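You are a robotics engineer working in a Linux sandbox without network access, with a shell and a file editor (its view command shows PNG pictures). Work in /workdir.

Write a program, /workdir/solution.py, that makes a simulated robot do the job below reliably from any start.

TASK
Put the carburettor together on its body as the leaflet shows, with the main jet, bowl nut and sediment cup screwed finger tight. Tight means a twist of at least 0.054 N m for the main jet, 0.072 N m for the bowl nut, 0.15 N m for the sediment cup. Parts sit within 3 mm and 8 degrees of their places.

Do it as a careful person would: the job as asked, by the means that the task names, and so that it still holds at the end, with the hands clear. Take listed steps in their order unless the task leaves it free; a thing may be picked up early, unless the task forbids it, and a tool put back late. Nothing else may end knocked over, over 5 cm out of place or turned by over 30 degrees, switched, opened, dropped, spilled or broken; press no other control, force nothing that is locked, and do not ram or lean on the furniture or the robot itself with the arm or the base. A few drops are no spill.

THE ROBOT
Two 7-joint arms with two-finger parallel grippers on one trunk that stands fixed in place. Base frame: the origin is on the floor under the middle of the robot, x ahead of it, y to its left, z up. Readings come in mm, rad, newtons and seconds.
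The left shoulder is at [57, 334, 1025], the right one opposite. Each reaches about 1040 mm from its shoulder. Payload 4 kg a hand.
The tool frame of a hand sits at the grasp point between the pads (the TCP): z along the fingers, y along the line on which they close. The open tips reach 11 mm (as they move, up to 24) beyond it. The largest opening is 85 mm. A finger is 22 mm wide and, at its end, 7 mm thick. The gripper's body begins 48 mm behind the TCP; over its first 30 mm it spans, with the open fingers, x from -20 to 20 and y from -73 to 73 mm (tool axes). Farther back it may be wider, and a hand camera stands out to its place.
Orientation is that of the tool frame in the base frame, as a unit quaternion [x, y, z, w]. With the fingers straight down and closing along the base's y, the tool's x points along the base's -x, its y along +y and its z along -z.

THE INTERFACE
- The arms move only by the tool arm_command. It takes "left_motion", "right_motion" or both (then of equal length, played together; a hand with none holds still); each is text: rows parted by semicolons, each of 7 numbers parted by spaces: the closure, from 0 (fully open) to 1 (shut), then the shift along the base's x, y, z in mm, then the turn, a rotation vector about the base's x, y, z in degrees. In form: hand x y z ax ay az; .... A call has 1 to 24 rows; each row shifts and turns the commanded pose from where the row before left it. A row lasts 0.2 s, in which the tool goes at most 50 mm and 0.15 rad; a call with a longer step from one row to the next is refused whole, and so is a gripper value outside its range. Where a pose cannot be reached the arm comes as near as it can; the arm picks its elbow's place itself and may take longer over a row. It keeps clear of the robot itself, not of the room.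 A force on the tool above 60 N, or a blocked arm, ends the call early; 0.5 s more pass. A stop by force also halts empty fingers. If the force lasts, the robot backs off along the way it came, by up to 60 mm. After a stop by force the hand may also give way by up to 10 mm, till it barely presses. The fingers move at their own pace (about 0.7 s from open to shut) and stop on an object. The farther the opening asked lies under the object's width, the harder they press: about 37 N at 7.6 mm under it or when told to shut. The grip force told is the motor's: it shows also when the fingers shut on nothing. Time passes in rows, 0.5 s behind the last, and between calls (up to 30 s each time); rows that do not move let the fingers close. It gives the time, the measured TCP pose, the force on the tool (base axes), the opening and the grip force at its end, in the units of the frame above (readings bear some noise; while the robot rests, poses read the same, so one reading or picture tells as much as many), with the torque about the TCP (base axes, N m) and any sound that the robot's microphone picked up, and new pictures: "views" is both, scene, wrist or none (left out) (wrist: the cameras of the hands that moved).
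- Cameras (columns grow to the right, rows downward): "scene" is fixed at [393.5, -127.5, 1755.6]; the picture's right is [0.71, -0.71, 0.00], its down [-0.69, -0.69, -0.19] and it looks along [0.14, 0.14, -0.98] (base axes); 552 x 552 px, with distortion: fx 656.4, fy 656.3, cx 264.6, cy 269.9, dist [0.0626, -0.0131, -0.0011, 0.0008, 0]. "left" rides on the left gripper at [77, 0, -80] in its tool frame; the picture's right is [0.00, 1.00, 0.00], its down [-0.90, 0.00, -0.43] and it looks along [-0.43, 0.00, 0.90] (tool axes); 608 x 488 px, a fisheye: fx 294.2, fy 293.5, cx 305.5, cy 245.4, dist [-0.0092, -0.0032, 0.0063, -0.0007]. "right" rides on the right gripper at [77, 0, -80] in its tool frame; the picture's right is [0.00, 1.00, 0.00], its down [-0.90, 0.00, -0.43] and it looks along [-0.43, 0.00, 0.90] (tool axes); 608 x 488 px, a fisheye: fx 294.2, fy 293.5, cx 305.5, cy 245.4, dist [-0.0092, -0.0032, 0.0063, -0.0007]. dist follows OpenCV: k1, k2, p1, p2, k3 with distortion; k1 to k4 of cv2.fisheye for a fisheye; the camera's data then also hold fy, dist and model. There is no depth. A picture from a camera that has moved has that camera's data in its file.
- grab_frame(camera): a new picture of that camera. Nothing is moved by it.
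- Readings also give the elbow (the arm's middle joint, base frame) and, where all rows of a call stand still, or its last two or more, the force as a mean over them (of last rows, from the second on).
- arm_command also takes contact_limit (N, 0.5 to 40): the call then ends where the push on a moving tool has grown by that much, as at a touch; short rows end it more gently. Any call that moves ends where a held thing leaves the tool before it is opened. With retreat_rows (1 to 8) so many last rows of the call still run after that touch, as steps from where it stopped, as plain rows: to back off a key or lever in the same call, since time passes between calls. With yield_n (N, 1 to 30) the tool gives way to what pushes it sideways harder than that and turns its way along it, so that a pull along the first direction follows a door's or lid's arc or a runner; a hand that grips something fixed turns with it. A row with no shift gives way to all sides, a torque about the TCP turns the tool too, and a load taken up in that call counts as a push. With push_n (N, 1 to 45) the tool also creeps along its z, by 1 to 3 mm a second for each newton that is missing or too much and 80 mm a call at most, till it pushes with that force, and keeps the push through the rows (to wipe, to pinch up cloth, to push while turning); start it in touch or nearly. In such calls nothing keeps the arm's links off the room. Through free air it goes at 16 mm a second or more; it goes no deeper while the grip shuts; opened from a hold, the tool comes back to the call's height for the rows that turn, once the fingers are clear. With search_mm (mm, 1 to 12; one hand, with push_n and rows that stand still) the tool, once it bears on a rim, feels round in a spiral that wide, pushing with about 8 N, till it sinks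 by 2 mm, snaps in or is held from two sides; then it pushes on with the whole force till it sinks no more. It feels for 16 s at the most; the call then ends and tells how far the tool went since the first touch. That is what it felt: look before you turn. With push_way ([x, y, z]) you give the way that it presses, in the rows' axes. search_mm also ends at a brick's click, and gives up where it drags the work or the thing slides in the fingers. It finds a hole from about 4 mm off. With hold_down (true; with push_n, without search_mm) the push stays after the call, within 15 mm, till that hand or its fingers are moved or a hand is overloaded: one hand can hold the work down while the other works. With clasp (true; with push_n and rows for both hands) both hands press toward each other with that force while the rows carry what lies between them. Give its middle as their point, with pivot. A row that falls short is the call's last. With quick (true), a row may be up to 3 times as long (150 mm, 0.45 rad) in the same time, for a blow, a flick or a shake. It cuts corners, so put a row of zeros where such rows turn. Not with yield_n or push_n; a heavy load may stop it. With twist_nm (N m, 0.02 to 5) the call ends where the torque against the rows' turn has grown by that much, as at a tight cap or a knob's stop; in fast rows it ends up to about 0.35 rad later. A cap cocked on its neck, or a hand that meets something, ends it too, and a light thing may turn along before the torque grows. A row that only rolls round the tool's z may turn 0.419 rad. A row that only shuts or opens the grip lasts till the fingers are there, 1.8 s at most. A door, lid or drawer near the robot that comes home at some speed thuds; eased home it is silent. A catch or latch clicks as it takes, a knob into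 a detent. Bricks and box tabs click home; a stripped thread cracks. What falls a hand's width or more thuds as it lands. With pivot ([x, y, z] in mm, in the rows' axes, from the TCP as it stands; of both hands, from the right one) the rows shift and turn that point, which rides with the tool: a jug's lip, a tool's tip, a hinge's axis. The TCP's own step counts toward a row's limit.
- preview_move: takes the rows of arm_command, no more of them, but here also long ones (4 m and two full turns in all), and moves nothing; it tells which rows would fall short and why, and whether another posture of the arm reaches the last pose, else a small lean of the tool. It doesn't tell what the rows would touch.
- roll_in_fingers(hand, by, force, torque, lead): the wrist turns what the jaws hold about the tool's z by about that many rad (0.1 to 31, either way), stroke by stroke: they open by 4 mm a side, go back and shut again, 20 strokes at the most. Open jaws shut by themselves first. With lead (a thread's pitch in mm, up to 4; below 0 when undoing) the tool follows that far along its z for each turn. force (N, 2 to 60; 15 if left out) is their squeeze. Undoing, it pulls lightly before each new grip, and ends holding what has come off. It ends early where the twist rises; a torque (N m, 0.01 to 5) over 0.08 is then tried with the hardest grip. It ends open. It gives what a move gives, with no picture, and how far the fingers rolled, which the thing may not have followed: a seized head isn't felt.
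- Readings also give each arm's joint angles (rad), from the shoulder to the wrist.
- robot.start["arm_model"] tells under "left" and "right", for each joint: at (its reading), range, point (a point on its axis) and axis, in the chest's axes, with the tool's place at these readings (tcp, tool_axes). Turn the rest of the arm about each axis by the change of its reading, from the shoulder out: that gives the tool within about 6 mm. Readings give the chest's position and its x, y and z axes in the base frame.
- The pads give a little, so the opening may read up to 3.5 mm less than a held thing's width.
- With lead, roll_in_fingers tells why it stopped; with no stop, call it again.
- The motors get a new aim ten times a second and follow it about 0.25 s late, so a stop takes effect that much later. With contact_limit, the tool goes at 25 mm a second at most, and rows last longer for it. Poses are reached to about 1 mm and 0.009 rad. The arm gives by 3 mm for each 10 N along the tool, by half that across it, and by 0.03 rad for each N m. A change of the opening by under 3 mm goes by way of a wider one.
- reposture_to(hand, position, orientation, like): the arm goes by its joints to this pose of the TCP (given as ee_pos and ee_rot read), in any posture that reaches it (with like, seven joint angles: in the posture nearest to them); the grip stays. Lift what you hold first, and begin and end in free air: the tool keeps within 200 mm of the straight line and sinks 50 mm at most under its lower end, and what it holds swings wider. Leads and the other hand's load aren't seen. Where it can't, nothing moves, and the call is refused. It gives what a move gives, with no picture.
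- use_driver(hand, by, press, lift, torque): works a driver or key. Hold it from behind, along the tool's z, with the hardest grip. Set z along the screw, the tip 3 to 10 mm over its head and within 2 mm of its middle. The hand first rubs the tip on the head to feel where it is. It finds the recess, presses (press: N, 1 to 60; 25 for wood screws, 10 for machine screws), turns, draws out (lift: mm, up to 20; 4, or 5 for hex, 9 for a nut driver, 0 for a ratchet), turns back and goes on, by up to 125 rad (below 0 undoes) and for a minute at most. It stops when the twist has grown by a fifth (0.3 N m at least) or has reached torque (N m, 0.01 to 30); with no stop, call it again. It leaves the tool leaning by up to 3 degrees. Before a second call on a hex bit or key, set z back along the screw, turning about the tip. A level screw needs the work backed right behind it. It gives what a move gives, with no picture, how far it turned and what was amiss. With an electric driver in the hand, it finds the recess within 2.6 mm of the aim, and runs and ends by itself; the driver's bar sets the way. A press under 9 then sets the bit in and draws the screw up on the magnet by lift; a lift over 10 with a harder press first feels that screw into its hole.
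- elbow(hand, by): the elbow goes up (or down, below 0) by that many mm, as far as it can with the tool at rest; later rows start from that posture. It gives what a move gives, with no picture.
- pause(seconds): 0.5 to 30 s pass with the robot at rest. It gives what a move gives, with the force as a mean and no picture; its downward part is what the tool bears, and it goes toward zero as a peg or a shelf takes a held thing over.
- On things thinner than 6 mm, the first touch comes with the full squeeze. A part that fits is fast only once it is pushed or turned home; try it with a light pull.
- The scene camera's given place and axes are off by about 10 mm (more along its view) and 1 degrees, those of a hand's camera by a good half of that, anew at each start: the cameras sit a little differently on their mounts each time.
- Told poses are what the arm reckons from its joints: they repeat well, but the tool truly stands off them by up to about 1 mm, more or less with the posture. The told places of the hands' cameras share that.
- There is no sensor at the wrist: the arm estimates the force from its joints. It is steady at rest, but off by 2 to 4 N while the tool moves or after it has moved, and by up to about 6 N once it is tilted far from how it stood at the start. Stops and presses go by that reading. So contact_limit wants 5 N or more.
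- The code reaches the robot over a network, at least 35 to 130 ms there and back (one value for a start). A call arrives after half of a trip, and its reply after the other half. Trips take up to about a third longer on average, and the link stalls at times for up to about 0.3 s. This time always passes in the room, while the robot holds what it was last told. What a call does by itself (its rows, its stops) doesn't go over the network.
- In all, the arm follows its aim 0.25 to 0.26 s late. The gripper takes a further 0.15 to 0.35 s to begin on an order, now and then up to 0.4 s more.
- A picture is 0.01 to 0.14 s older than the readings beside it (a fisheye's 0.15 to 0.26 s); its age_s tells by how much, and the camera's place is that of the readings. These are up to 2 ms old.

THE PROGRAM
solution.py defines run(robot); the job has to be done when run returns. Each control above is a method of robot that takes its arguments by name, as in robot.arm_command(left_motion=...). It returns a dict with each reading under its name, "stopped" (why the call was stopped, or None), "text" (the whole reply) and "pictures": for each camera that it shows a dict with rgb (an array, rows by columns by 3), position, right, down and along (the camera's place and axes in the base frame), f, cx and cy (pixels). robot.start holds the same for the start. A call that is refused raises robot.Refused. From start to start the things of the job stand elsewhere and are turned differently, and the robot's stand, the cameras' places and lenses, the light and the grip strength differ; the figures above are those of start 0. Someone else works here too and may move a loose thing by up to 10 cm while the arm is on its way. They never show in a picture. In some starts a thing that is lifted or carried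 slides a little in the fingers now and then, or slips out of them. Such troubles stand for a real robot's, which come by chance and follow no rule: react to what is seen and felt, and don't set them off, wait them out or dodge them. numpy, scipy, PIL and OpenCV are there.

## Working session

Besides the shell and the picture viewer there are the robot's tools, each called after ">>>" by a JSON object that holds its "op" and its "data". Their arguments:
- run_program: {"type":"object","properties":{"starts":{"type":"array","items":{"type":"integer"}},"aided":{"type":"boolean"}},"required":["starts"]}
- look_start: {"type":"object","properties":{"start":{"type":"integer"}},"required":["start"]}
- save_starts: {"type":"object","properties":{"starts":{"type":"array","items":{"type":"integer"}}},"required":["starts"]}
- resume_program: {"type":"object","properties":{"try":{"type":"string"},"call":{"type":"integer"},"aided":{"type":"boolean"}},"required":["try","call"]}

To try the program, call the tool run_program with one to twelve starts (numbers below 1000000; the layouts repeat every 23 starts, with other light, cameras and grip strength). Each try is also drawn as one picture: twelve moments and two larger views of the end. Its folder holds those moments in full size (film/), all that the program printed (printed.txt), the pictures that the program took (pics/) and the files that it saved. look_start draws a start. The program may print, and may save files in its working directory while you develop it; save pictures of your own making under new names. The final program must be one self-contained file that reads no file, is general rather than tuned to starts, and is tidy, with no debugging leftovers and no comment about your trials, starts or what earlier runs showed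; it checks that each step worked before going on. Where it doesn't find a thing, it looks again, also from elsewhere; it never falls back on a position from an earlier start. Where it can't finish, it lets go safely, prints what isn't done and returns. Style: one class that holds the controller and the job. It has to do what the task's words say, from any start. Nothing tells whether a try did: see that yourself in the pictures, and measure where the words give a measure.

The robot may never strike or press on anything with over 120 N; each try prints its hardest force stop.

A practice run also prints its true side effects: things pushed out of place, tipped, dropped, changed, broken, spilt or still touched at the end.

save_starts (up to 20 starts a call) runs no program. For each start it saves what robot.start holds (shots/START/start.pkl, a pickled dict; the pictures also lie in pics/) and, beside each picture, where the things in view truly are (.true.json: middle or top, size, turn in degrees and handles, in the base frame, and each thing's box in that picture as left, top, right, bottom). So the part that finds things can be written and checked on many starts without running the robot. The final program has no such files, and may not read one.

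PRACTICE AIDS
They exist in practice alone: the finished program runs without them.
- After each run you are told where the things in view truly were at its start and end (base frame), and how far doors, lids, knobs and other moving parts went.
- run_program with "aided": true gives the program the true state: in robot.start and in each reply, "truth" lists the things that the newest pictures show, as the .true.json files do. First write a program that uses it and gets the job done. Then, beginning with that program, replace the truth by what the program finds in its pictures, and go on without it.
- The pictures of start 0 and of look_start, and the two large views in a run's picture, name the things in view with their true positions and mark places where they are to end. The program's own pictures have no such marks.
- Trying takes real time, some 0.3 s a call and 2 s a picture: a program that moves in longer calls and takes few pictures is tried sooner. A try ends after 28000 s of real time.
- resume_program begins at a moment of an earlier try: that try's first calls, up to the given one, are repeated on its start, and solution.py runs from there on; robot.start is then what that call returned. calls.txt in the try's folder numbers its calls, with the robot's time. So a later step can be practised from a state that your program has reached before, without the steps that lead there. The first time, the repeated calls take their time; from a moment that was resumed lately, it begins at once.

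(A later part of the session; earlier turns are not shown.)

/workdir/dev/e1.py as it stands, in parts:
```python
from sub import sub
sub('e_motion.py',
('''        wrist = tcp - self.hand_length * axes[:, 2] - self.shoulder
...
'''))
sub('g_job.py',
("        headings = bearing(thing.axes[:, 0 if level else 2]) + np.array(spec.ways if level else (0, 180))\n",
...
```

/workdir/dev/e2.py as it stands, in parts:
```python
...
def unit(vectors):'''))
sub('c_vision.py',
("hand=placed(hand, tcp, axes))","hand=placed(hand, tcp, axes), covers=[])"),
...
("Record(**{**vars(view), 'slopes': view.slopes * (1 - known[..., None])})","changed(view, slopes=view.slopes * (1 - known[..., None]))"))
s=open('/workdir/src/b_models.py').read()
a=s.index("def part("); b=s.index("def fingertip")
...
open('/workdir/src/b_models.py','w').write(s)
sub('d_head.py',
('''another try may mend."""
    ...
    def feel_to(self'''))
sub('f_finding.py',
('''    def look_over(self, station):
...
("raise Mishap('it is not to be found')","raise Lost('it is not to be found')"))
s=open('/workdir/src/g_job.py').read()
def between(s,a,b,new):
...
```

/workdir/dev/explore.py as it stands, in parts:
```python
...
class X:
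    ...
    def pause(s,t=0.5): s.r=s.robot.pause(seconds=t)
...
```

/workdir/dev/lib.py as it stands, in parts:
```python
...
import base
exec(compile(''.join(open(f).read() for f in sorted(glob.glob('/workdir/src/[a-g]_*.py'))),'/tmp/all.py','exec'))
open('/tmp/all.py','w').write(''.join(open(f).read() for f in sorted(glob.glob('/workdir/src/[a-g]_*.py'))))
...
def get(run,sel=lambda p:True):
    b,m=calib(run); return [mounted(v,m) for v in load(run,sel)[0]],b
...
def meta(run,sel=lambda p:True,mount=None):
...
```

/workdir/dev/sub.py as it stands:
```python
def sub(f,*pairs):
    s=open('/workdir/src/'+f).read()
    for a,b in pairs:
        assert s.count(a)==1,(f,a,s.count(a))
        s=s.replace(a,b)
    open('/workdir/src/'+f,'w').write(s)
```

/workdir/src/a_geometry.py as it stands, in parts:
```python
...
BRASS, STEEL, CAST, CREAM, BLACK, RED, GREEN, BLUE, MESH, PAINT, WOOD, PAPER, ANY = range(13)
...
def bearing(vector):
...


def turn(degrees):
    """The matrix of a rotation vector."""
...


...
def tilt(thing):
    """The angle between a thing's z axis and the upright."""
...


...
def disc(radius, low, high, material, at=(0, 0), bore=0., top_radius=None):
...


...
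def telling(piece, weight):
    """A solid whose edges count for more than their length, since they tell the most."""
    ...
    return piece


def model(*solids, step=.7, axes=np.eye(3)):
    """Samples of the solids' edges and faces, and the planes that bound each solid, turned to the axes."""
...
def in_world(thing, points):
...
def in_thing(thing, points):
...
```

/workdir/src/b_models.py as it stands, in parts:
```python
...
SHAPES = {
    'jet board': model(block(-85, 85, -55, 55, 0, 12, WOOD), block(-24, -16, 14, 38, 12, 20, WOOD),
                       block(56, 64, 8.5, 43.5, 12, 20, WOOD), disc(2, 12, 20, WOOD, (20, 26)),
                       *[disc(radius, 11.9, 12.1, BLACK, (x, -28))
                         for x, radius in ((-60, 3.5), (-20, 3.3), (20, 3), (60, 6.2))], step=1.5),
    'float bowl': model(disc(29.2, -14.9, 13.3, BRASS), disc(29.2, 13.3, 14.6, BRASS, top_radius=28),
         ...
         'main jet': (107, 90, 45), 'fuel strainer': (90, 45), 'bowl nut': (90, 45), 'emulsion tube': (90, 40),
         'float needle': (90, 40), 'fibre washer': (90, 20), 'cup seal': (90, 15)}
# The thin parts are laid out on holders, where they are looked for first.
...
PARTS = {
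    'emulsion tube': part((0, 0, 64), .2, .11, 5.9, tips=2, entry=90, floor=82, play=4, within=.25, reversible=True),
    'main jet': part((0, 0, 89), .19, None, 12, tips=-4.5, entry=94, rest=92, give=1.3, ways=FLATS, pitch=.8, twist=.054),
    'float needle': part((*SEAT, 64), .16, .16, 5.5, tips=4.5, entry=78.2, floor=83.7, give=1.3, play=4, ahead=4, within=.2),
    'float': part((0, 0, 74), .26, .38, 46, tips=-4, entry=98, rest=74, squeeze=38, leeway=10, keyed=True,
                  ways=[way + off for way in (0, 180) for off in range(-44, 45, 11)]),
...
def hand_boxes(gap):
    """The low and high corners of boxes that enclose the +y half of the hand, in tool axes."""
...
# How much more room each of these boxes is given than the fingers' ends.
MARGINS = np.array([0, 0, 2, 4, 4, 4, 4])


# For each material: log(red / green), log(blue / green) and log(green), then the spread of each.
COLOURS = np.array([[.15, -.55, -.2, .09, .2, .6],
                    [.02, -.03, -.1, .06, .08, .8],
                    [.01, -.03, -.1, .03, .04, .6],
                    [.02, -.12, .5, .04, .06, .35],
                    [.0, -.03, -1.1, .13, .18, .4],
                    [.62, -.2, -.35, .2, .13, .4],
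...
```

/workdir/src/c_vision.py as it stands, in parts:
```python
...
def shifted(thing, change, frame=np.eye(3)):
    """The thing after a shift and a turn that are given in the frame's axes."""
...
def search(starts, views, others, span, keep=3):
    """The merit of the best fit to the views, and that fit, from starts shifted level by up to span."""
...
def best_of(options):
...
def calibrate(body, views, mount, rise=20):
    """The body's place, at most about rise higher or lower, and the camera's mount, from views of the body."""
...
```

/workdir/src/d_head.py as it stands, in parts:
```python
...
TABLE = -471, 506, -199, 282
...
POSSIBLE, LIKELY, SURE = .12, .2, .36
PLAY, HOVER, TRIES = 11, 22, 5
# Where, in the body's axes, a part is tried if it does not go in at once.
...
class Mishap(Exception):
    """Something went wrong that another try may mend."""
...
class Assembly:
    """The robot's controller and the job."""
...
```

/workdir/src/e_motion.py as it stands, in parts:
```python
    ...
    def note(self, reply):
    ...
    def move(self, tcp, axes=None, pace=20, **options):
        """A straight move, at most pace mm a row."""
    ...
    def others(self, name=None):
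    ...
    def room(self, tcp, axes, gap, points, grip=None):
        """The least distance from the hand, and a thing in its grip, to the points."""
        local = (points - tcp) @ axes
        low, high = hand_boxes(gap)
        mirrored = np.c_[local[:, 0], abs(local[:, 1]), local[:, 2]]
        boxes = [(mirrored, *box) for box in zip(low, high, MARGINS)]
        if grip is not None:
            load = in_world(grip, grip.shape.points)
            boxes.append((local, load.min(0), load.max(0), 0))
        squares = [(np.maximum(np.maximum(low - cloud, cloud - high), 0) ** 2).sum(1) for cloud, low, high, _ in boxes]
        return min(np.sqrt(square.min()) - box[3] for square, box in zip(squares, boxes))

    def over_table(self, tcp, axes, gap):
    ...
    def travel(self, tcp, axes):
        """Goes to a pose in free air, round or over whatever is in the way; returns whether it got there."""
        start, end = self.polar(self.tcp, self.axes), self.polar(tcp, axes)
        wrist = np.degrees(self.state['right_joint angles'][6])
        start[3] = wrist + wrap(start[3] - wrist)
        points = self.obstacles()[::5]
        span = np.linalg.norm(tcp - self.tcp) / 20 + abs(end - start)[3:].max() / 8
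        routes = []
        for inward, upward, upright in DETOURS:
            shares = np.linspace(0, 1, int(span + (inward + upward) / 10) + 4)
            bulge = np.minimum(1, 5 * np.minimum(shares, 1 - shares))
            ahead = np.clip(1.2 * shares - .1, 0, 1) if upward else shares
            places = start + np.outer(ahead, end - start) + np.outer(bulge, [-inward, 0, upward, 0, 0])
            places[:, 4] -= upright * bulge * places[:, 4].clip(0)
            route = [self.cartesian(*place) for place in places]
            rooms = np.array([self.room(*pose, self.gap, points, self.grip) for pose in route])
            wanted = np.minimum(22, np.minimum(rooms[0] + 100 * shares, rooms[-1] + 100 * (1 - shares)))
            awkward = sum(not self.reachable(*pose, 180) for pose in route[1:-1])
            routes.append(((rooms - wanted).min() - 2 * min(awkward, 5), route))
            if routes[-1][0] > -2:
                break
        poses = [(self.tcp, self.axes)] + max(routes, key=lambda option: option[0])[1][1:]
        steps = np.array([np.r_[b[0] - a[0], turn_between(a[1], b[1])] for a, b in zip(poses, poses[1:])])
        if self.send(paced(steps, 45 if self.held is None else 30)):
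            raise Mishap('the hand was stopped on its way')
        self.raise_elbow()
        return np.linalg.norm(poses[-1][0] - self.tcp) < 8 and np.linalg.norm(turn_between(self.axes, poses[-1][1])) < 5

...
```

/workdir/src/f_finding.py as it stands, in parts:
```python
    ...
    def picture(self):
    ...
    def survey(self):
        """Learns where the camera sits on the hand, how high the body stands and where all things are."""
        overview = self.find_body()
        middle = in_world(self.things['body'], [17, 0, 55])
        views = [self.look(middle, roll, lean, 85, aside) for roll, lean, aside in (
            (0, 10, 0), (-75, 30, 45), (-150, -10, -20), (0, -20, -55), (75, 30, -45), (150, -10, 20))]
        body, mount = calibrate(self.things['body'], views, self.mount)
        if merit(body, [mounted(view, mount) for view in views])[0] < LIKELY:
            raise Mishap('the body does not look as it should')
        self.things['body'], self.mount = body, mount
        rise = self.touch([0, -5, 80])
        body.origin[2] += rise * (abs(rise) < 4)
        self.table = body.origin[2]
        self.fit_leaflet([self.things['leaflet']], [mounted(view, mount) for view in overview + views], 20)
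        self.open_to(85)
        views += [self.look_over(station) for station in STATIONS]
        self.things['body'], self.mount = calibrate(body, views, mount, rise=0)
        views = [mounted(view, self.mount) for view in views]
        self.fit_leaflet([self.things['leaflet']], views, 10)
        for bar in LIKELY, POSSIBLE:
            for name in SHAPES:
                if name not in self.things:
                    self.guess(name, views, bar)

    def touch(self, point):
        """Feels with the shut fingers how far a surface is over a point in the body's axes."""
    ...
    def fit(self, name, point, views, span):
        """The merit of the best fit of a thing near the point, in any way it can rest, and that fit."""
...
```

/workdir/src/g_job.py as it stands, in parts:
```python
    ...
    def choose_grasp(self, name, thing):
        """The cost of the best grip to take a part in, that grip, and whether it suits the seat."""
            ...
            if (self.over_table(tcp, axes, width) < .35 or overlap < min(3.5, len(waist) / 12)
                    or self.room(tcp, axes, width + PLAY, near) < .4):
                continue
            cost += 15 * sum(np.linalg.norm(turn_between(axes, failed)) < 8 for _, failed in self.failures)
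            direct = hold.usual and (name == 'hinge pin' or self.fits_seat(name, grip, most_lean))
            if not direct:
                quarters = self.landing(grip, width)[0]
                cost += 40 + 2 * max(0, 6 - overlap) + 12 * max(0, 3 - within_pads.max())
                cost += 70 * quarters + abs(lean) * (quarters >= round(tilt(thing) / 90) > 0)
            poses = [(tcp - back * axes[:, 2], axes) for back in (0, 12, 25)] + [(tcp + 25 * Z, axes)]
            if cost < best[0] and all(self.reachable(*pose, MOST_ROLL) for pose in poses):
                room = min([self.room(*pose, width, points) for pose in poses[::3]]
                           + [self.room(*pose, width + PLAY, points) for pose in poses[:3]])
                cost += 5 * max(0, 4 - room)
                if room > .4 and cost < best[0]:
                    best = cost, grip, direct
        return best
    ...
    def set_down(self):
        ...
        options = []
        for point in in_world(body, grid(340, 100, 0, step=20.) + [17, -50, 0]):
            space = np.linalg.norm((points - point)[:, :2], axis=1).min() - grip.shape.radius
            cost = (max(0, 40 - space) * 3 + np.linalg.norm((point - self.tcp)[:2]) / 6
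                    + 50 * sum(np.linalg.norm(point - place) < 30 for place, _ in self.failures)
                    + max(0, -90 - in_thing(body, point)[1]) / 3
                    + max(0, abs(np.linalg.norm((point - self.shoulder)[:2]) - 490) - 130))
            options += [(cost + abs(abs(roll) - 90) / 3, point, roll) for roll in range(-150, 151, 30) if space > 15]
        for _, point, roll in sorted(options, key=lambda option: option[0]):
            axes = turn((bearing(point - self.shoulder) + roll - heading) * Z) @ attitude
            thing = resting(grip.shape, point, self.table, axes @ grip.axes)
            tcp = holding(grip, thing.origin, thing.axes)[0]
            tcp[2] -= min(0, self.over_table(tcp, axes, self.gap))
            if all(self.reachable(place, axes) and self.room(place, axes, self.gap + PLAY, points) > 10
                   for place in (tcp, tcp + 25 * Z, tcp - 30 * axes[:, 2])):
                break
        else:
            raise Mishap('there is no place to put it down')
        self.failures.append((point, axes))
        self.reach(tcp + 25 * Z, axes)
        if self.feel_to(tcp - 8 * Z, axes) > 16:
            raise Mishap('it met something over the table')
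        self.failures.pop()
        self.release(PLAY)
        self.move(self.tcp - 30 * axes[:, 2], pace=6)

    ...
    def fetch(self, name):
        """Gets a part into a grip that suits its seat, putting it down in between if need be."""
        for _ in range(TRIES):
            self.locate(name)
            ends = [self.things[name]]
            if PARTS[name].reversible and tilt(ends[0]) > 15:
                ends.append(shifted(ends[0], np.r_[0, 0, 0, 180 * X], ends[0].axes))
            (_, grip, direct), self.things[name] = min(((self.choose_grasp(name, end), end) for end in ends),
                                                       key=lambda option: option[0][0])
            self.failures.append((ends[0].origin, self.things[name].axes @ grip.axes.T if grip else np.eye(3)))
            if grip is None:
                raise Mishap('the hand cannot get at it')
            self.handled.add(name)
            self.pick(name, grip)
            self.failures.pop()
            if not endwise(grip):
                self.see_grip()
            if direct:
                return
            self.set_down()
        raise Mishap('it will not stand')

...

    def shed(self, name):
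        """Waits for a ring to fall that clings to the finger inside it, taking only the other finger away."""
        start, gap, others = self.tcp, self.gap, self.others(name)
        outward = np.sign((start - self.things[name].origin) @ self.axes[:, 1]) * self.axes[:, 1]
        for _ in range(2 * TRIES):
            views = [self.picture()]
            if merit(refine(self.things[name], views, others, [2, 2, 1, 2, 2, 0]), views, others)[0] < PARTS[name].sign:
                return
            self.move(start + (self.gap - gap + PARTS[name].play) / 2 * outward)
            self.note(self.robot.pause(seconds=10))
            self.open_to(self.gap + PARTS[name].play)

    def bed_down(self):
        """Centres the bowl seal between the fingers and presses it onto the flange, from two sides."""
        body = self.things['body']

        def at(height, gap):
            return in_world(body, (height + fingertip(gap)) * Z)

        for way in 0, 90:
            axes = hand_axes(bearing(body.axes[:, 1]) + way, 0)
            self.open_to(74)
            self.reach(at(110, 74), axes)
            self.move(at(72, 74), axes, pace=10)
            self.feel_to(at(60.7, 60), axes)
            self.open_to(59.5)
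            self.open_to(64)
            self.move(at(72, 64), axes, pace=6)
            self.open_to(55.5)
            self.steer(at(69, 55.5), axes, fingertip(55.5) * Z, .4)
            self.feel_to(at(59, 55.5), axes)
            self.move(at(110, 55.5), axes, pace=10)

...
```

View /workdir/v/a.png

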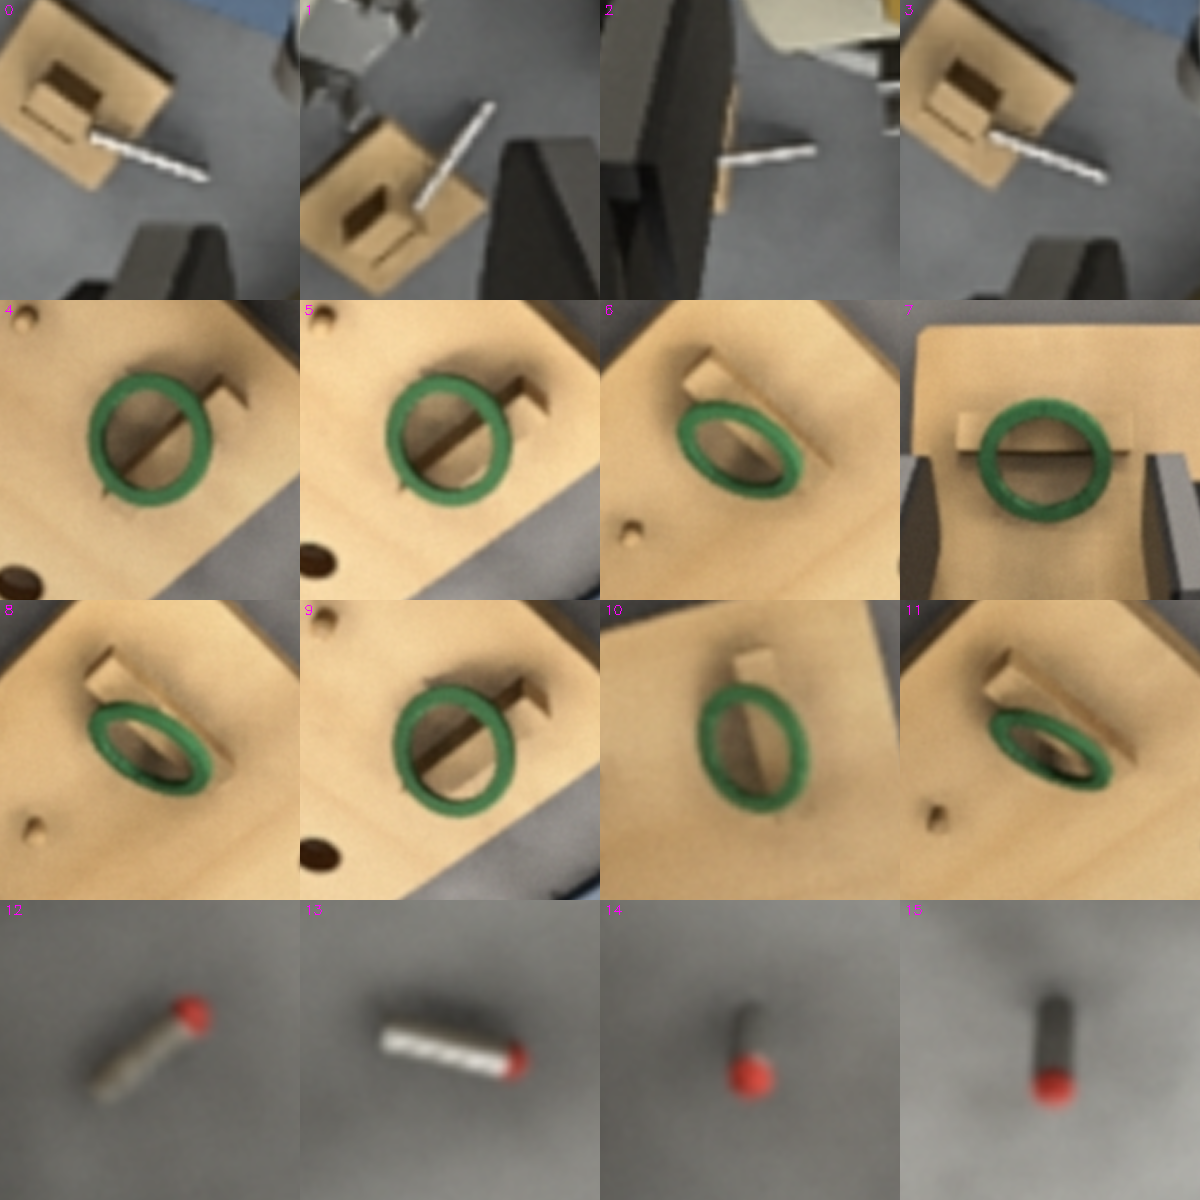

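```bash
cd /workdir && cat > dev/e.py <<'E'
from sub import sub
import re
s=open('/workdir/src/g_job.py').read()
old=s[s.index('    def shed('):s.index('    def bed_down(')]
sub('g_job.py',(old,'''    def shed(self, name):
        """Waits for a ring to fall that clings to the finger inside it, and keeps it over its seat meanwhile."""
        seat, height = in_world(self.things['body'], PARTS[name].seat), self.tcp[2]
        for _ in range(4 * TRIES):
            worth, ring = search([self.things[name]], [self.picture()], self.others(name), 4)
            if worth < .8 * PARTS[name].sign:
                return
            if np.linalg.norm((seat - ring.origin)[:2]) > 1:
                self.move(np.r_[(self.tcp + seat - ring.origin)[:2], height])
            self.note(self.robot.pause(seconds=15))

'''),
('''        for _, point, roll in sorted(options, key=lambda option: option[0]):
            axes = turn((bearing(point - self.shoulder) + roll - heading) * Z) @ attitude
''','''        for rank, (_, point, roll) in enumerate(sorted(options, key=lambda option: option[0])):
            axes = turn((bearing(point - self.shoulder) + roll - heading) * Z) @ attitude
'''),
('''                   for place in (tcp, tcp + 25 * Z, tcp - 30 * axes[:, 2])):
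                break
''','''                   for place in (tcp, tcp + 25 * Z, tcp - 30 * axes[:, 2])):
                # What does not stand yet should lie so that the next grip can turn it further.
                quarters = round(tilt(thing) / 90)
                if not quarters or rank > 40 or self.choose_grasp(self.held, thing)[0] < 30 + QUARTER_COST * quarters:
                    break
'''),('cost += 70 * quarters +','cost += QUARTER_COST * quarters +'))
sub('d_head.py',)
for f in 'b_models.py','c_vision.py','d_head.py':
    t=open('/workdir/src/'+f).read()
    if 'PLAY, HOVER, TRIES = 11, 22, 5' in t: sub(f,('PLAY, HOVER, TRIES = 11, 22, 5','PLAY, HOVER, TRIES, QUARTER_COST = 11, 22, 5, 70'))
sub('b_models.py',("'float needle': (90, 40)","'float needle': (180, 90, 40)"),("'cup seal': (90, 15)","'cup seal': (90, 15, 33)"))
sub('f_finding.py',('''        body, mount = calibrate(self.things['body'], views, self.mount)
''','''        body, mount = self.things['body'], self.mount
        for _ in range(3):
            body, mount = calibrate(body, views, mount)
'''),('''        rise = self.touch([0, -5, 80])
        body.origin[2] += rise * (abs(rise) < 4)
''','''        for _ in range(TRIES):
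            rise = self.touch([0, -5, 80])
            body.origin[2] += rise
            if abs(rise) < 2.5:
                break
        else:
            raise Mishap('the top of the post is not to be felt')
'''))
sub('e_motion.py',('''        """The least distance from the hand, and a thing in its grip, to the points."""
''','''        """The least distance from the hand, and a thing in its grip, to the points and to the wall behind the table."""
'''),('''        return min(np.sqrt(square.min()) - box[3] for square, box in zip(squares, boxes))
''','''        distances = [np.sqrt(square.min()) - box[3] for square, box in zip(squares, boxes)]
        if 'body' in self.things:
            body = self.things['body']
            distances.append(TABLE[3] - in_thing(body, tcp)[1] - reach_of_hand(body.axes[:, 1] @ axes, gap))
        return min(distances)
'''),('''        low, high = hand_boxes(gap)
        low[:, 1] = -high[:, 1]
        return tcp[2] - self.table + (np.minimum(low * axes[2], high * axes[2]).sum(1) - MARGINS).min()
''','''        return tcp[2] - self.table - reach_of_hand(-axes[2], gap)
'''),('''            routes.append(((rooms - wanted).min() - 2 * min(awkward, 5), route))
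            if routes[-1][0] > -2:
                break
        poses = [(self.tcp, self.axes)] + max(routes, key=lambda option: option[0])[1][1:]
''','''            routes.append(((rooms - wanted).min() - 2 * min(awkward, 5), route))
            if routes[-1][0] > -2:
                break
        ease, route = best_of(routes)
        if ease < -40:
            return False
        poses = [(self.tcp, self.axes)] + route[1:]
'''))
sub('b_models.py',('''MARGINS = np.array([0, 0, 2, 4, 4, 4, 4])
''','''MARGINS = np.array([0, 0, 2, 4, 4, 4, 4])


def reach_of_hand(way, gap):
    """How far the hand reaches beyond the TCP in a direction, given in tool axes."""
    low, high = hand_boxes(gap)
    low[:, 1] = -high[:, 1]
    return (np.maximum(low * way, high * way).sum(1) + MARGINS).max()
'''))
E
python3 dev/e.py; sed -n '/^def telling/,/^def [a-z_]*(/p;/^def model/,/^def [a-z_]*(/p' src/a_geometry.py; sed -n '/^def scores/,/^def [a-z_]*(/p;/^def merit/,/^def [a-z_]*(/p;/^def shown/,/^def [a-z_]*(/p' src/c_vision.py
cd dev; cat > t1.py <<'E'
from lib import *
import types
def job(v):
    s=Assembly.__new__(Assembly); s.things={k:t for k,t in v.things.items() if k!='float needle'}; s.held=None; s.table=s.things['body'].origin[2]; s.handled={'float needle'}; return s
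base_=SHAPES['float needle']
cases=[]
for run in '045_start53','039_start32','039_start44','045_start47','039_start41','045_start46','039_start45':
    V=meta(run,lambda p:p['part']=='float needle' and p['n']<310)
    for a,b in zip(V,V[1:]):
        T=b.p['truth'].get('float needle')
        if 'look_closely' in a.p['stack'] and 'look_closely' in b.p['stack'] and b.n-a.n<5 and T and np.linalg.norm(b.p['P']-T['centre'])<95 and T['centre'][2]<770: cases.append((run,a,b,T))
for w in 1,3,6:
  SHAPES['float needle']=model(telling(disc(1.1, -10, -8, RED, top_radius=2.7),w), disc(2.7, -8, 9.7, STEEL))
  print('weight',w)
  for run,a,b,T in cases:
    s=job(b); c=np.array(T['centre'],float); m,t=s.fit('float needle',c+[1,1,0],[a,b],10)
    f=shifted(t,np.r_[0,0,0,180*X],t.axes); o=s.others(); m2=search([f],[a,b],o,5)[0]
    print(' ',run[4:],b.n,'%.2f flipped %.2f'%(m,m2),(t.origin-c).round(1),round(tilt(t)),T['tilt'])
E
python3 t1.py
```

```text
def telling(piece, weight):
    """A solid whose edges count for more than their length, since they tell the most."""
    piece.weight = weight
    return piece


def model(*solids, step=.7, axes=np.eye(3)):
def model(*solids, step=.7, axes=np.eye(3)):
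    """Samples of the solids' edges and faces, and the planes that bound each solid, turned to the axes."""
    edges, faces, hulls = [], [], []

    def shares(length):
        count = max(1, round(length / step))
        return (np.arange(count)[:, None] + .5) / count

    def add_edge(start, end, one, other):
        length = np.linalg.norm(end - start)
        along = shares(length)
        weight = length / len(along) * piece.weight
        edges.extend([*point, *(end - start) / length, *one, *other, weight]
                     for point in start + along * (end - start))

    def add_face(a, b, c, d, normal, material):
        width = np.linalg.norm(b - a + c - d) / 2
        height = np.linalg.norm(d - a + c - b) / 2
        u, v = shares(width / 2), shares(height / 2)[:, None]
        points = ((1 - v) * (a + u * (b - a)) + v * (d + u * (c - d))).reshape(-1, 3)
        faces.extend([*point, *normal, material, width * height / len(points)] for point in points)

    for piece in solids:
        bottom, top, sides = piece.bottom, piece.top, len(piece.top)
        normals = unit(np.cross(np.roll(bottom, -1, 0) - bottom, top - bottom))
        if piece.bore < .6 * np.linalg.norm(top[0, :2] - piece.middle):
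            reaches = np.r_[(normals * top).sum(1), top[0, 2], -bottom[0, 2]]
            hulls.append((np.vstack([normals, Z, -Z]) @ axes.T, reaches))
        for i in range(sides):
            add_face(bottom[i - 1], bottom[i], top[i], top[i - 1], normals[i - 1], piece.material)
            add_edge(bottom[i], top[i], normals[i - 1], normals[i])
        for rim, facing in (top, Z), (bottom, -Z):
            centre = np.r_[piece.middle, rim[0, 2]]
            inner = centre + piece.bore * unit(rim - centre)
            for i in range(sides):
                add_edge(rim[i - 1], rim[i], normals[i - 1], facing)
                add_face(rim[i - 1], rim[i], inner[i], inner[i - 1], facing, piece.material)
            mouth = np.c_[circle(piece.bore, piece.middle), np.full(36, rim[0, 2])]
            for i in range(36 if piece.bore else 0):
                add_edge(mouth[i - 1], mouth[i], facing, unit(centre - mouth[i]))
    edges, faces = np.array(edges), np.array(faces)
    edges[:, :12] = edges[:, :12] @ np.kron(np.eye(4), axes.T)
    faces[:, :6] = faces[:, :6] @ np.kron(np.eye(2), axes.T)
    points = np.vstack([edges[:, :3], faces[:, :3]])
    points = points[np.unique((points / step).round(), axis=0, return_index=True)[1]]
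    return Record(edges=edges, faces=faces, hulls=hulls, points=points, radius=np.linalg.norm(points, axis=1).max())


def placed(shape, origin, axes=np.eye(3)):
def shown(thing, view, others, count):
    """Evenly spread samples of the edges and of the faces that the view shows of a thing."""
    eye = in_thing(thing, view.eye)
    edges, faces = thing.shape.edges, thing.shape.faces
    sight = unit(eye - edges[:, :3])
    one, other = (edges[:, 6:9] * sight).sum(1), (edges[:, 9:12] * sight).sum(1)
    sharp = (edges[:, 6:9] * edges[:, 9:12]).sum(1) < .9
    drawn = (one * other < 0) | sharp & (one + other > 0)
    lengths = drawn * edges[:, 12] * np.linalg.norm(np.cross(sight, edges[:, 3:6]), axis=1)
    areas = faces[:, 7] * (faces[:, 3:6] * unit(eye - faces[:, :3])).sum(1).clip(0) * (faces[:, 6] != ANY)
    materials = faces[:, 6].astype(int)
    areas /= np.sqrt(np.bincount(materials, areas) + .01 * areas.sum())[materials]
    kept = []
    for samples, weights in (edges, lengths), (faces, areas):
        sums = np.cumsum(weights)
        samples = samples[np.searchsorted(sums, (np.arange(count) + .5) / count * sums[-1])]
        kept.append(samples[in_sight(view, in_world(thing, samples[:, :3]), [thing, *others])])
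    return kept


def edge_normals(thing, view, edges):
def scores(thing, views, others=(), shifts=np.zeros((1, 3)), count=90):
    """How well the thing's edges and colours agree with the views, at each of the shifts."""
    total, weights = np.zeros((2, len(shifts))), 1e-9
    for view in views:
        edges, faces = shown(thing, view, others, count)
        if min(len(edges), len(faces)) < count / 8:
            continue
        pixels = project(view, in_world(thing, edges[:, :3]) + shifts[:, None])
        across, along = edge_slopes(view, pixels, edge_normals(thing, view, edges)[1])
        colours = sample(view.colours, project(view, in_world(thing, faces[:, :3]) + shifts[:, None]))
        weight = len(edges) / np.linalg.norm(view.eye - thing.origin) ** 2
        total[0] += weight * (across / (across + FAINT) - along / (along + FAINT)).mean(1)
        total[1] += weight * COLOUR_WEIGHT * colour_match(colours, faces[:, 6].astype(int)).mean(1)
        weights += weight * (.85 + .15 * count / len(edges))
    return total / weights


def matches(thing, view, others, reach, count):
def merit(thing, views, others=(), shifts=np.zeros((1, 3)), count=200):
    return scores(thing, views, others, shifts, count).sum(0)


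def search(starts, views, others, span, keep=3):
weight 1
  start53 160 0.27 flipped 0.20 [ 0.1 -0.1 -0.1] 0 0
  start53 184 0.28 flipped 0.23 [-0.3 -1.1 -0.4] 90 90
  start53 209 0.26 flipped 0.18 [-0.2  0.4 -0.4] 90 90
  start53 233 0.27 flipped 0.21 [-0.1 -0.5 -0.4] 90 90
  start53 258 0.28 flipped 0.26 [ 4.7 -0.7 -0.4] 90 90
  start53 272 0.29 flipped 0.26 [ 4.7 -0.5 -0.4] 90 90
  start53 298 0.31 flipped 0.26 [-0.2 -0.3 -0.3] 180 178
  start32 172 0.33 flipped 0.27 [ 0.1 -0.  -0.4] 90 90
  start32 198 0.33 flipped 0.18 [-0.3  0.4 -0. ] 0 0
  start44 173 0.34 flipped 0.25 [-0.6 -0.6 -1.1] 90 90
  start44 197 0.35 flipped 0.26 [-0.8 -1.3 -1.1] 90 90
  start44 223 0.43 flipped 0.17 [-0.4 -1.1 -0.7] 0 0
  start47 145 0.35 flipped 0.16 [ 0.1  0.5 -0. ] 0 0
  start47 170 0.28 flipped 0.21 [ 0.8  0.1 -0.4] 90 90
  start47 196 0.36 flipped 0.15 [ 1.1 -0.  -0. ] 0 0
  start41 143 0.36 flipped 0.18 [-0.4  0.5 -0. ] 0 0
  start41 162 0.29 flipped 0.20 [ 0.2  0.2 -0.4] 90 90
  start41 188 0.29 flipped 0.22 [ 0.4 -0.3 -0.4] 90 90
  start41 216 0.31 flipped 0.19 [ 0.9  0.6 -0. ] 0 0
  start46 154 0.37 flipped 0.19 [ 0.1 -0.3 -0. ] 0 0
  start46 185 0.30 flipped 0.15 [-0.1  0.4 -0. ] 0 0
  start45 140 0.34 flipped 0.13 [ 0.3 -0.7 -0.2] 0 0
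weight 3
  start53 160 0.27 flipped 0.19 [ 0.2 -0.1 -0.1] 0 0
  start53 184 0.23 flipped 0.18 [-0.3 -1.  -0.3] 90 90
  start53 209 0.23 flipped 0.22 [ 5.   1.1 -0.4] 90 90
  start53 233 0.24 flipped 0.19 [-0.1 -0.5 -0.4] 90 90
  start53 258 0.27 flipped 0.23 [ 5.  -0.3 -0.4] 90 90
  start53 272 0.27 flipped 0.24 [ 4.7 -0.5 -0.4] 90 90
  start53 298 0.28 flipped 0.26 [-0.2 -0.2 -0.3] 180 178
  start32 172 0.29 flipped 0.22 [ 0.1 -0.2 -0.4] 90 90
  start32 198 0.34 flipped 0.16 [-0.3  0.4 -0.1] 0 0
  start44 173 0.29 flipped 0.26 [-0.6 -0.6 -1. ] 90 90
  start44 197 0.32 flipped 0.23 [-1.2 -1.2 -1.1] 90 90
  start44 223 0.42 flipped 0.07 [-0.4 -1.1 -0.7] 0 0
  start47 145 0.34 flipped 0.14 [ 0.1  0.5 -0. ] 0 0
  start47 170 0.24 flipped 0.15 [ 0.7  0.3 -0.3] 90 90
  start47 196 0.35 flipped 0.12 [ 1.1 -0.1 -0. ] 0 0
  start41 143 0.36 flipped 0.18 [-0.4  0.6 -0. ] 0 0
  start41 162 0.24 flipped 0.19 [ 0.1  0.1 -0.4] 90 90
  start41 188 0.25 flipped 0.18 [ 0.4 -0.2 -0.4] 90 90
  start41 216 0.31 flipped 0.18 [ 0.9  0.6 -0. ] 0 0
  start46 154 0.36 flipped 0.18 [ 0.1 -0.3 -0. ] 0 0
  start46 185 0.30 flipped 0.13 [-0.   0.5 -0. ] 0 0
  start45 140 0.33 flipped 0.10 [ 0.3 -0.7 -0.2] 0 0
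weight 6
  start53 160 0.26 flipped 0.18 [ 0.2 -0.1 -0.1] 0 0
  start53 184 0.20 flipped 0.14 [-0.3 -0.9 -0.3] 90 90
  start53 209 0.20 flipped 0.15 [-0.1  0.5 -0.4] 90 90
  start53 233 0.21 flipped 0.19 [-0.1 -0.4 -0.4] 90 90
  start53 258 0.24 flipped 0.21 [ 5.3  0.8 -0.4] 90 90
  start53 272 0.25 flipped 0.22 [ 4.7 -0.4 -0.4] 90 90
  start53 298 0.26 flipped 0.26 [-0.2 -0.1 -0.3] 180 178
  start32 172 0.26 flipped 0.21 [ 0.1 -0.2 -0.4] 90 90
  start32 198 0.34 flipped 0.15 [-0.3  0.3 -0.1] 0 0
  start44 173 0.26 flipped 0.24 [ 2.2  2.4 -1.1] 90 90
  start44 197 0.29 flipped 0.20 [-1.1 -1.3 -1.1] 90 90
  start44 223 0.42 flipped 0.10 [-0.4 -1.1 -0.7] 0 0
  start47 145 0.34 flipped 0.14 [ 0.1  0.5 -0. ] 0 0
  start47 170 0.22 flipped 0.12 [ 0.6  0.3 -0.3] 90 90
  start47 196 0.34 flipped 0.11 [ 1.1 -0.2 -0. ] 0 0
  start41 143 0.37 flipped 0.18 [-0.4  0.6 -0. ] 0 0
  start41 162 0.21 flipped 0.17 [ 0.1 -0.  -0.3] 90 90
  start41 188 0.23 flipped 0.15 [ 0.5  0.  -0.4] 90 90
  start41 216 0.31 flipped 0.17 [ 0.9  0.6 -0. ] 0 0
  start46 154 0.36 flipped 0.17 [ 0.1 -0.2 -0. ] 0 0
  start46 185 0.30 flipped 0.13 [ 0.   0.5 -0.1] 0 0
  start45 140 0.33 flipped 0.09 [ 0.3 -0.6 -0.2] 0 0
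```

```bash
cd /workdir && ls && wc -l src/* && cat build.sh && cat dev/harness.py && cat dev/t1.py
```

```text
__pycache__
build.sh
dev
old
pics
runs
shots
solution.py
src
start0
v
  212 src/a_geometry.py
  150 src/b_models.py
  285 src/c_vision.py
   50 src/d_head.py
  206 src/e_motion.py
  229 src/f_finding.py
  482 src/g_job.py
 1614 total
#!/bin/bash
# build.sh [resume-run part-name] ; STOP=part ; FINAL=1
cd /workdir; cat src/[a-g]_*.py > solution.py
[ -n "$FINAL" ] && exit
R=None; [ -n "$1" ] && R="'/workdir/runs/$1/ck_${2// /_}.pkl'" && grep "CHECKPOINT $2 [0-9]" runs/$1/log.txt
echo "RESUME=$R; STOP='$STOP'" >> solution.py; cat dev/harness.py >> solution.py; [ -n "$EXTRA" ] && cat $EXTRA >> solution.py; python3 -m py_compile solution.py

MAXM=9
import sys, pickle, time, traceback, re
np.set_printoptions(precision=2, suppress=True, linewidth=200)
def snap(t): return (t.origin.copy(), t.axes.copy())
class Proxy:
    def __init__(s, robot, job): s.r=robot; s.job=job; s.start=robot.start; s.Refused=robot.Refused; s.n=0
    def __getattr__(s, name):
        def call(**kw):
            j=s.job
            if j.meta and 'things' not in j.meta[-1]: j.flush()
            r=getattr(s.r,name)(**kw); s.n+=1
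            for t in r.get('truth') or []: j.T[t['name']]=t
            if name!='grab_frame':
                rows=kw.get('right_motion','').count(';')+1; tx=r['text']
                extra=' | '.join(l for l in tx.split('\n') if not l.startswith(('left_','right_','right joints','chest','time_s','stopped: None')) and l.strip())
                R=Rotation.from_quat(r['right_ee_rot']).as_matrix()
                print('   #%d %.0f'%(s.n,r['time_s']),name[:5],rows,'cl' if 'contact_limit' in kw else '',np.array(r['right_ee_pos']),np.round(heading_and_lean(R),1),'F',np.array(r['right_wrist_force']),'Tz',r['right_ft_torque'][2],'g',r['right_finger_gap'],r['right_finger_force'],extra[:170])
            else:
                p=dict(r['pictures']['right']); p.pop('rgb'); j.meta.append(dict(p,n=s.n,P=j.tcp,R=j.axes,gap=j.gap,stack='/'.join(f.name for f in traceback.extract_stack()[-7:-3] if f.name not in('w','<listcomp>')),part=j.part,truth=dict(j.T)))
            return r
        return call
class Dev(Assembly):
    def flush(s):
        s.meta[-1].update(things={k:snap(t) for k,t in s.things.items()},held=s.held,grip=s.grip and snap(s.grip),mount=s.mount); pickle.dump(s.meta,open('meta.pkl','wb'))
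    def vs(s,name,t):
        T=s.T.get(name)
        return '%s at %s tilt %.0f'%(name,t.origin,tilt(t))+(' | err %s true tilt %s'%((t.origin-T['centre']).round(1),T['tilt']) if T else '')
    def report(s,name,worth,stuck,seat,views):
        print('SEAT %s %.2f stuck %.2f'%(name,worth,stuck[0]),stuck[1] and (stuck[1].origin-seat.origin,round(tilt(stuck[1]))),'| true',name in s.T and (in_thing(s.things['body'],np.array(s.T[name]['centre'],float))-PARTS[name].seat,s.T[name]['tilt']))
    def feel_to(s,*a,**k):
        r=Assembly.feel_to(s,*a,**k)
        if s.held and s.state['stopped'] and s.tcp[2]>s.table+70:
            z=carried(s.grip,s.tcp,s.axes).origin[2]-s.table; print('= bears',s.held,'%.1f'%z,'short %.1f'%(z-PARTS[s.held].rest if PARTS[s.held].rest else r))
        return r
    def checkpoint(s,name):
        pickle.dump(dict(n=s.robot.n,name=name,things={k:snap(t) for k,t in s.things.items()},v={k:v for k,v in vars(s).items() if k not in('things','robot','views','meta','grip','first_grip','held','glimpses','park_left_hand','find_body','survey')}),open('ck_%s.pkl'%name.replace(' ','_'),'wb'))
        print('CHECKPOINT',name,s.robot.n,'cpu %.0f real %.0f'%(time.process_time(),time.time()-s.t0))
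    def persist(s,name,*a):
        if s.skip and name!=s.skip: return True
        s.skip=None
        s.part=name; s.checkpoint(name)
        if s.stop==name: raise SystemExit
        return Assembly.persist(s,name,*a)
    def recover(s):
        s.mishaps=getattr(s,'mishaps',0)+1
        if s.mishaps>MAXM: raise SystemExit
        print('> recover'); Assembly.recover(s)
def trace(name,show):
    f=getattr(Assembly,name,None)
    if not f: return
    def w(s,*a,**k):
        print('>',name,*[x for x in a if isinstance(x,str)]) if show is None else 0
        try: r=f(s,*a,**k)
        except Mishap:
            if name=='see_grip' and s.held: print('= SLID',s.grip.origin,np.round(s.grip.axes[:,2]*57.3,1)[:2],s.vs(s.held,carried(s.grip,s.tcp,s.axes)))
            raise
        if show: print('=',name,show(s,a,r))
        return r
    setattr(Dev,name,w)
for n in 'locate','pick','set_down','insert','screw','seated','look_over': trace(n,None)
trace('fit',lambda s,a,r:'%.2f '%r[0]+s.vs(a[0],r[1]))
trace('touch',lambda s,a,r:'%s %.2f'%(a[0],r))
trace('roll',lambda s,a,r:'%s %s'%(a,r))
trace('tighten',lambda s,a,r:'%s %s'%(a[0],r))
trace('spot_body',lambda s,a,r:'%.2f %s'%(r[0],r[1] and r[1].origin))
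trace('fit_leaflet',lambda s,a,r:'%s true %s'%(in_world(s.things['leaflet'],[0,96,133]),s.T.get('carburettor leaflet',{}).get('centre')))
trace('tube_shows',lambda s,a,r:'%s'%r)
trace('survey',lambda s,a,r:'%s %s table %.2f missing %s'%(s.things['body'].origin,s.mount,s.table,[n for n in SHAPES if n not in s.things]))
trace('choose_grasp',lambda s,a,r:'%s cost %.0f direct %s %s'%(a[0],r[0],r[2],r[1] and (r[1].origin,np.round(heading_and_lean(r[1].axes.T)))))
trace('see_grip',lambda s,a,r:'%s %s merit %.2f '%(s.grip.origin,np.round(s.grip.axes[:,2]*57.3,1)[:2],merit(s.grip,s.glimpses[-1:])[0])+s.vs(s.held,carried(s.grip,s.tcp,s.axes)))
def run(robot):
    out=sys.stdout; sys.stdout=open('log.txt','w',buffering=1)
    s=Dev.__new__(Dev); s.meta=[]; s.T={}; s.part=None; s.skip=None
    try:
        if RESUME and robot.start['time_s']>1:
            c=pickle.load(open(RESUME,'rb')); vars(s).update(c['v']); s.robot=Proxy(robot,s); s.robot.n=c['n']; s.held=s.grip=None; s.views=[]
            sh={**SHAPES,'body':BODY,'leaflet':LEAFLET}; s.things={k:placed(sh[k],*v) for k,v in c['things'].items()}
            s.skip=c['name']; s.park_left_hand=lambda:None
        else: s.__init__(Proxy(robot,s))
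        s.stop=STOP; s.t0=time.time(); print('BEGIN',time.strftime('%H:%M:%S')); s.run()
    except SystemExit: pass
    except Exception: traceback.print_exc(file=sys.stdout); print('CRASH',traceback.format_exc()[-300:],file=out)
    if s.meta and 'things' not in s.meta[-1]: s.flush()
    print('END cpu %.0f real %.0f'%(time.process_time(),time.time()-s.t0))
from lib import *
import types
def job(v):
    s=Assembly.__new__(Assembly); s.things={k:t for k,t in v.things.items() if k!='float needle'}; s.held=None; s.table=s.things['body'].origin[2]; s.handled={'float needle'}; return s
base_=SHAPES['float needle']
cases=[]
for run in '045_start53','039_start32','039_start44','045_start47','039_start41','045_start46','039_start45':
    V=meta(run,lambda p:p['part']=='float needle' and p['n']<310)
    for a,b in zip(V,V[1:]):
        T=b.p['truth'].get('float needle')
        if 'look_closely' in a.p['stack'] and 'look_closely' in b.p['stack'] and b.n-a.n<5 and T and np.linalg.norm(b.p['P']-T['centre'])<95 and T['centre'][2]<770: cases.append((run,a,b,T))
for w in 1,3,6:
  SHAPES['float needle']=model(telling(disc(1.1, -10, -8, RED, top_radius=2.7),w), disc(2.7, -8, 9.7, STEEL))
  print('weight',w)
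  for run,a,b,T in cases:
    s=job(b); c=np.array(T['centre'],float); m,t=s.fit('float needle',c+[1,1,0],[a,b],10)
    f=shifted(t,np.r_[0,0,0,180*X],t.axes); o=s.others(); m2=search([f],[a,b],o,5)[0]
    print(' ',run[4:],b.n,'%.2f flipped %.2f'%(m,m2),(t.origin-c).round(1),round(tilt(t)),T['tilt'])
```

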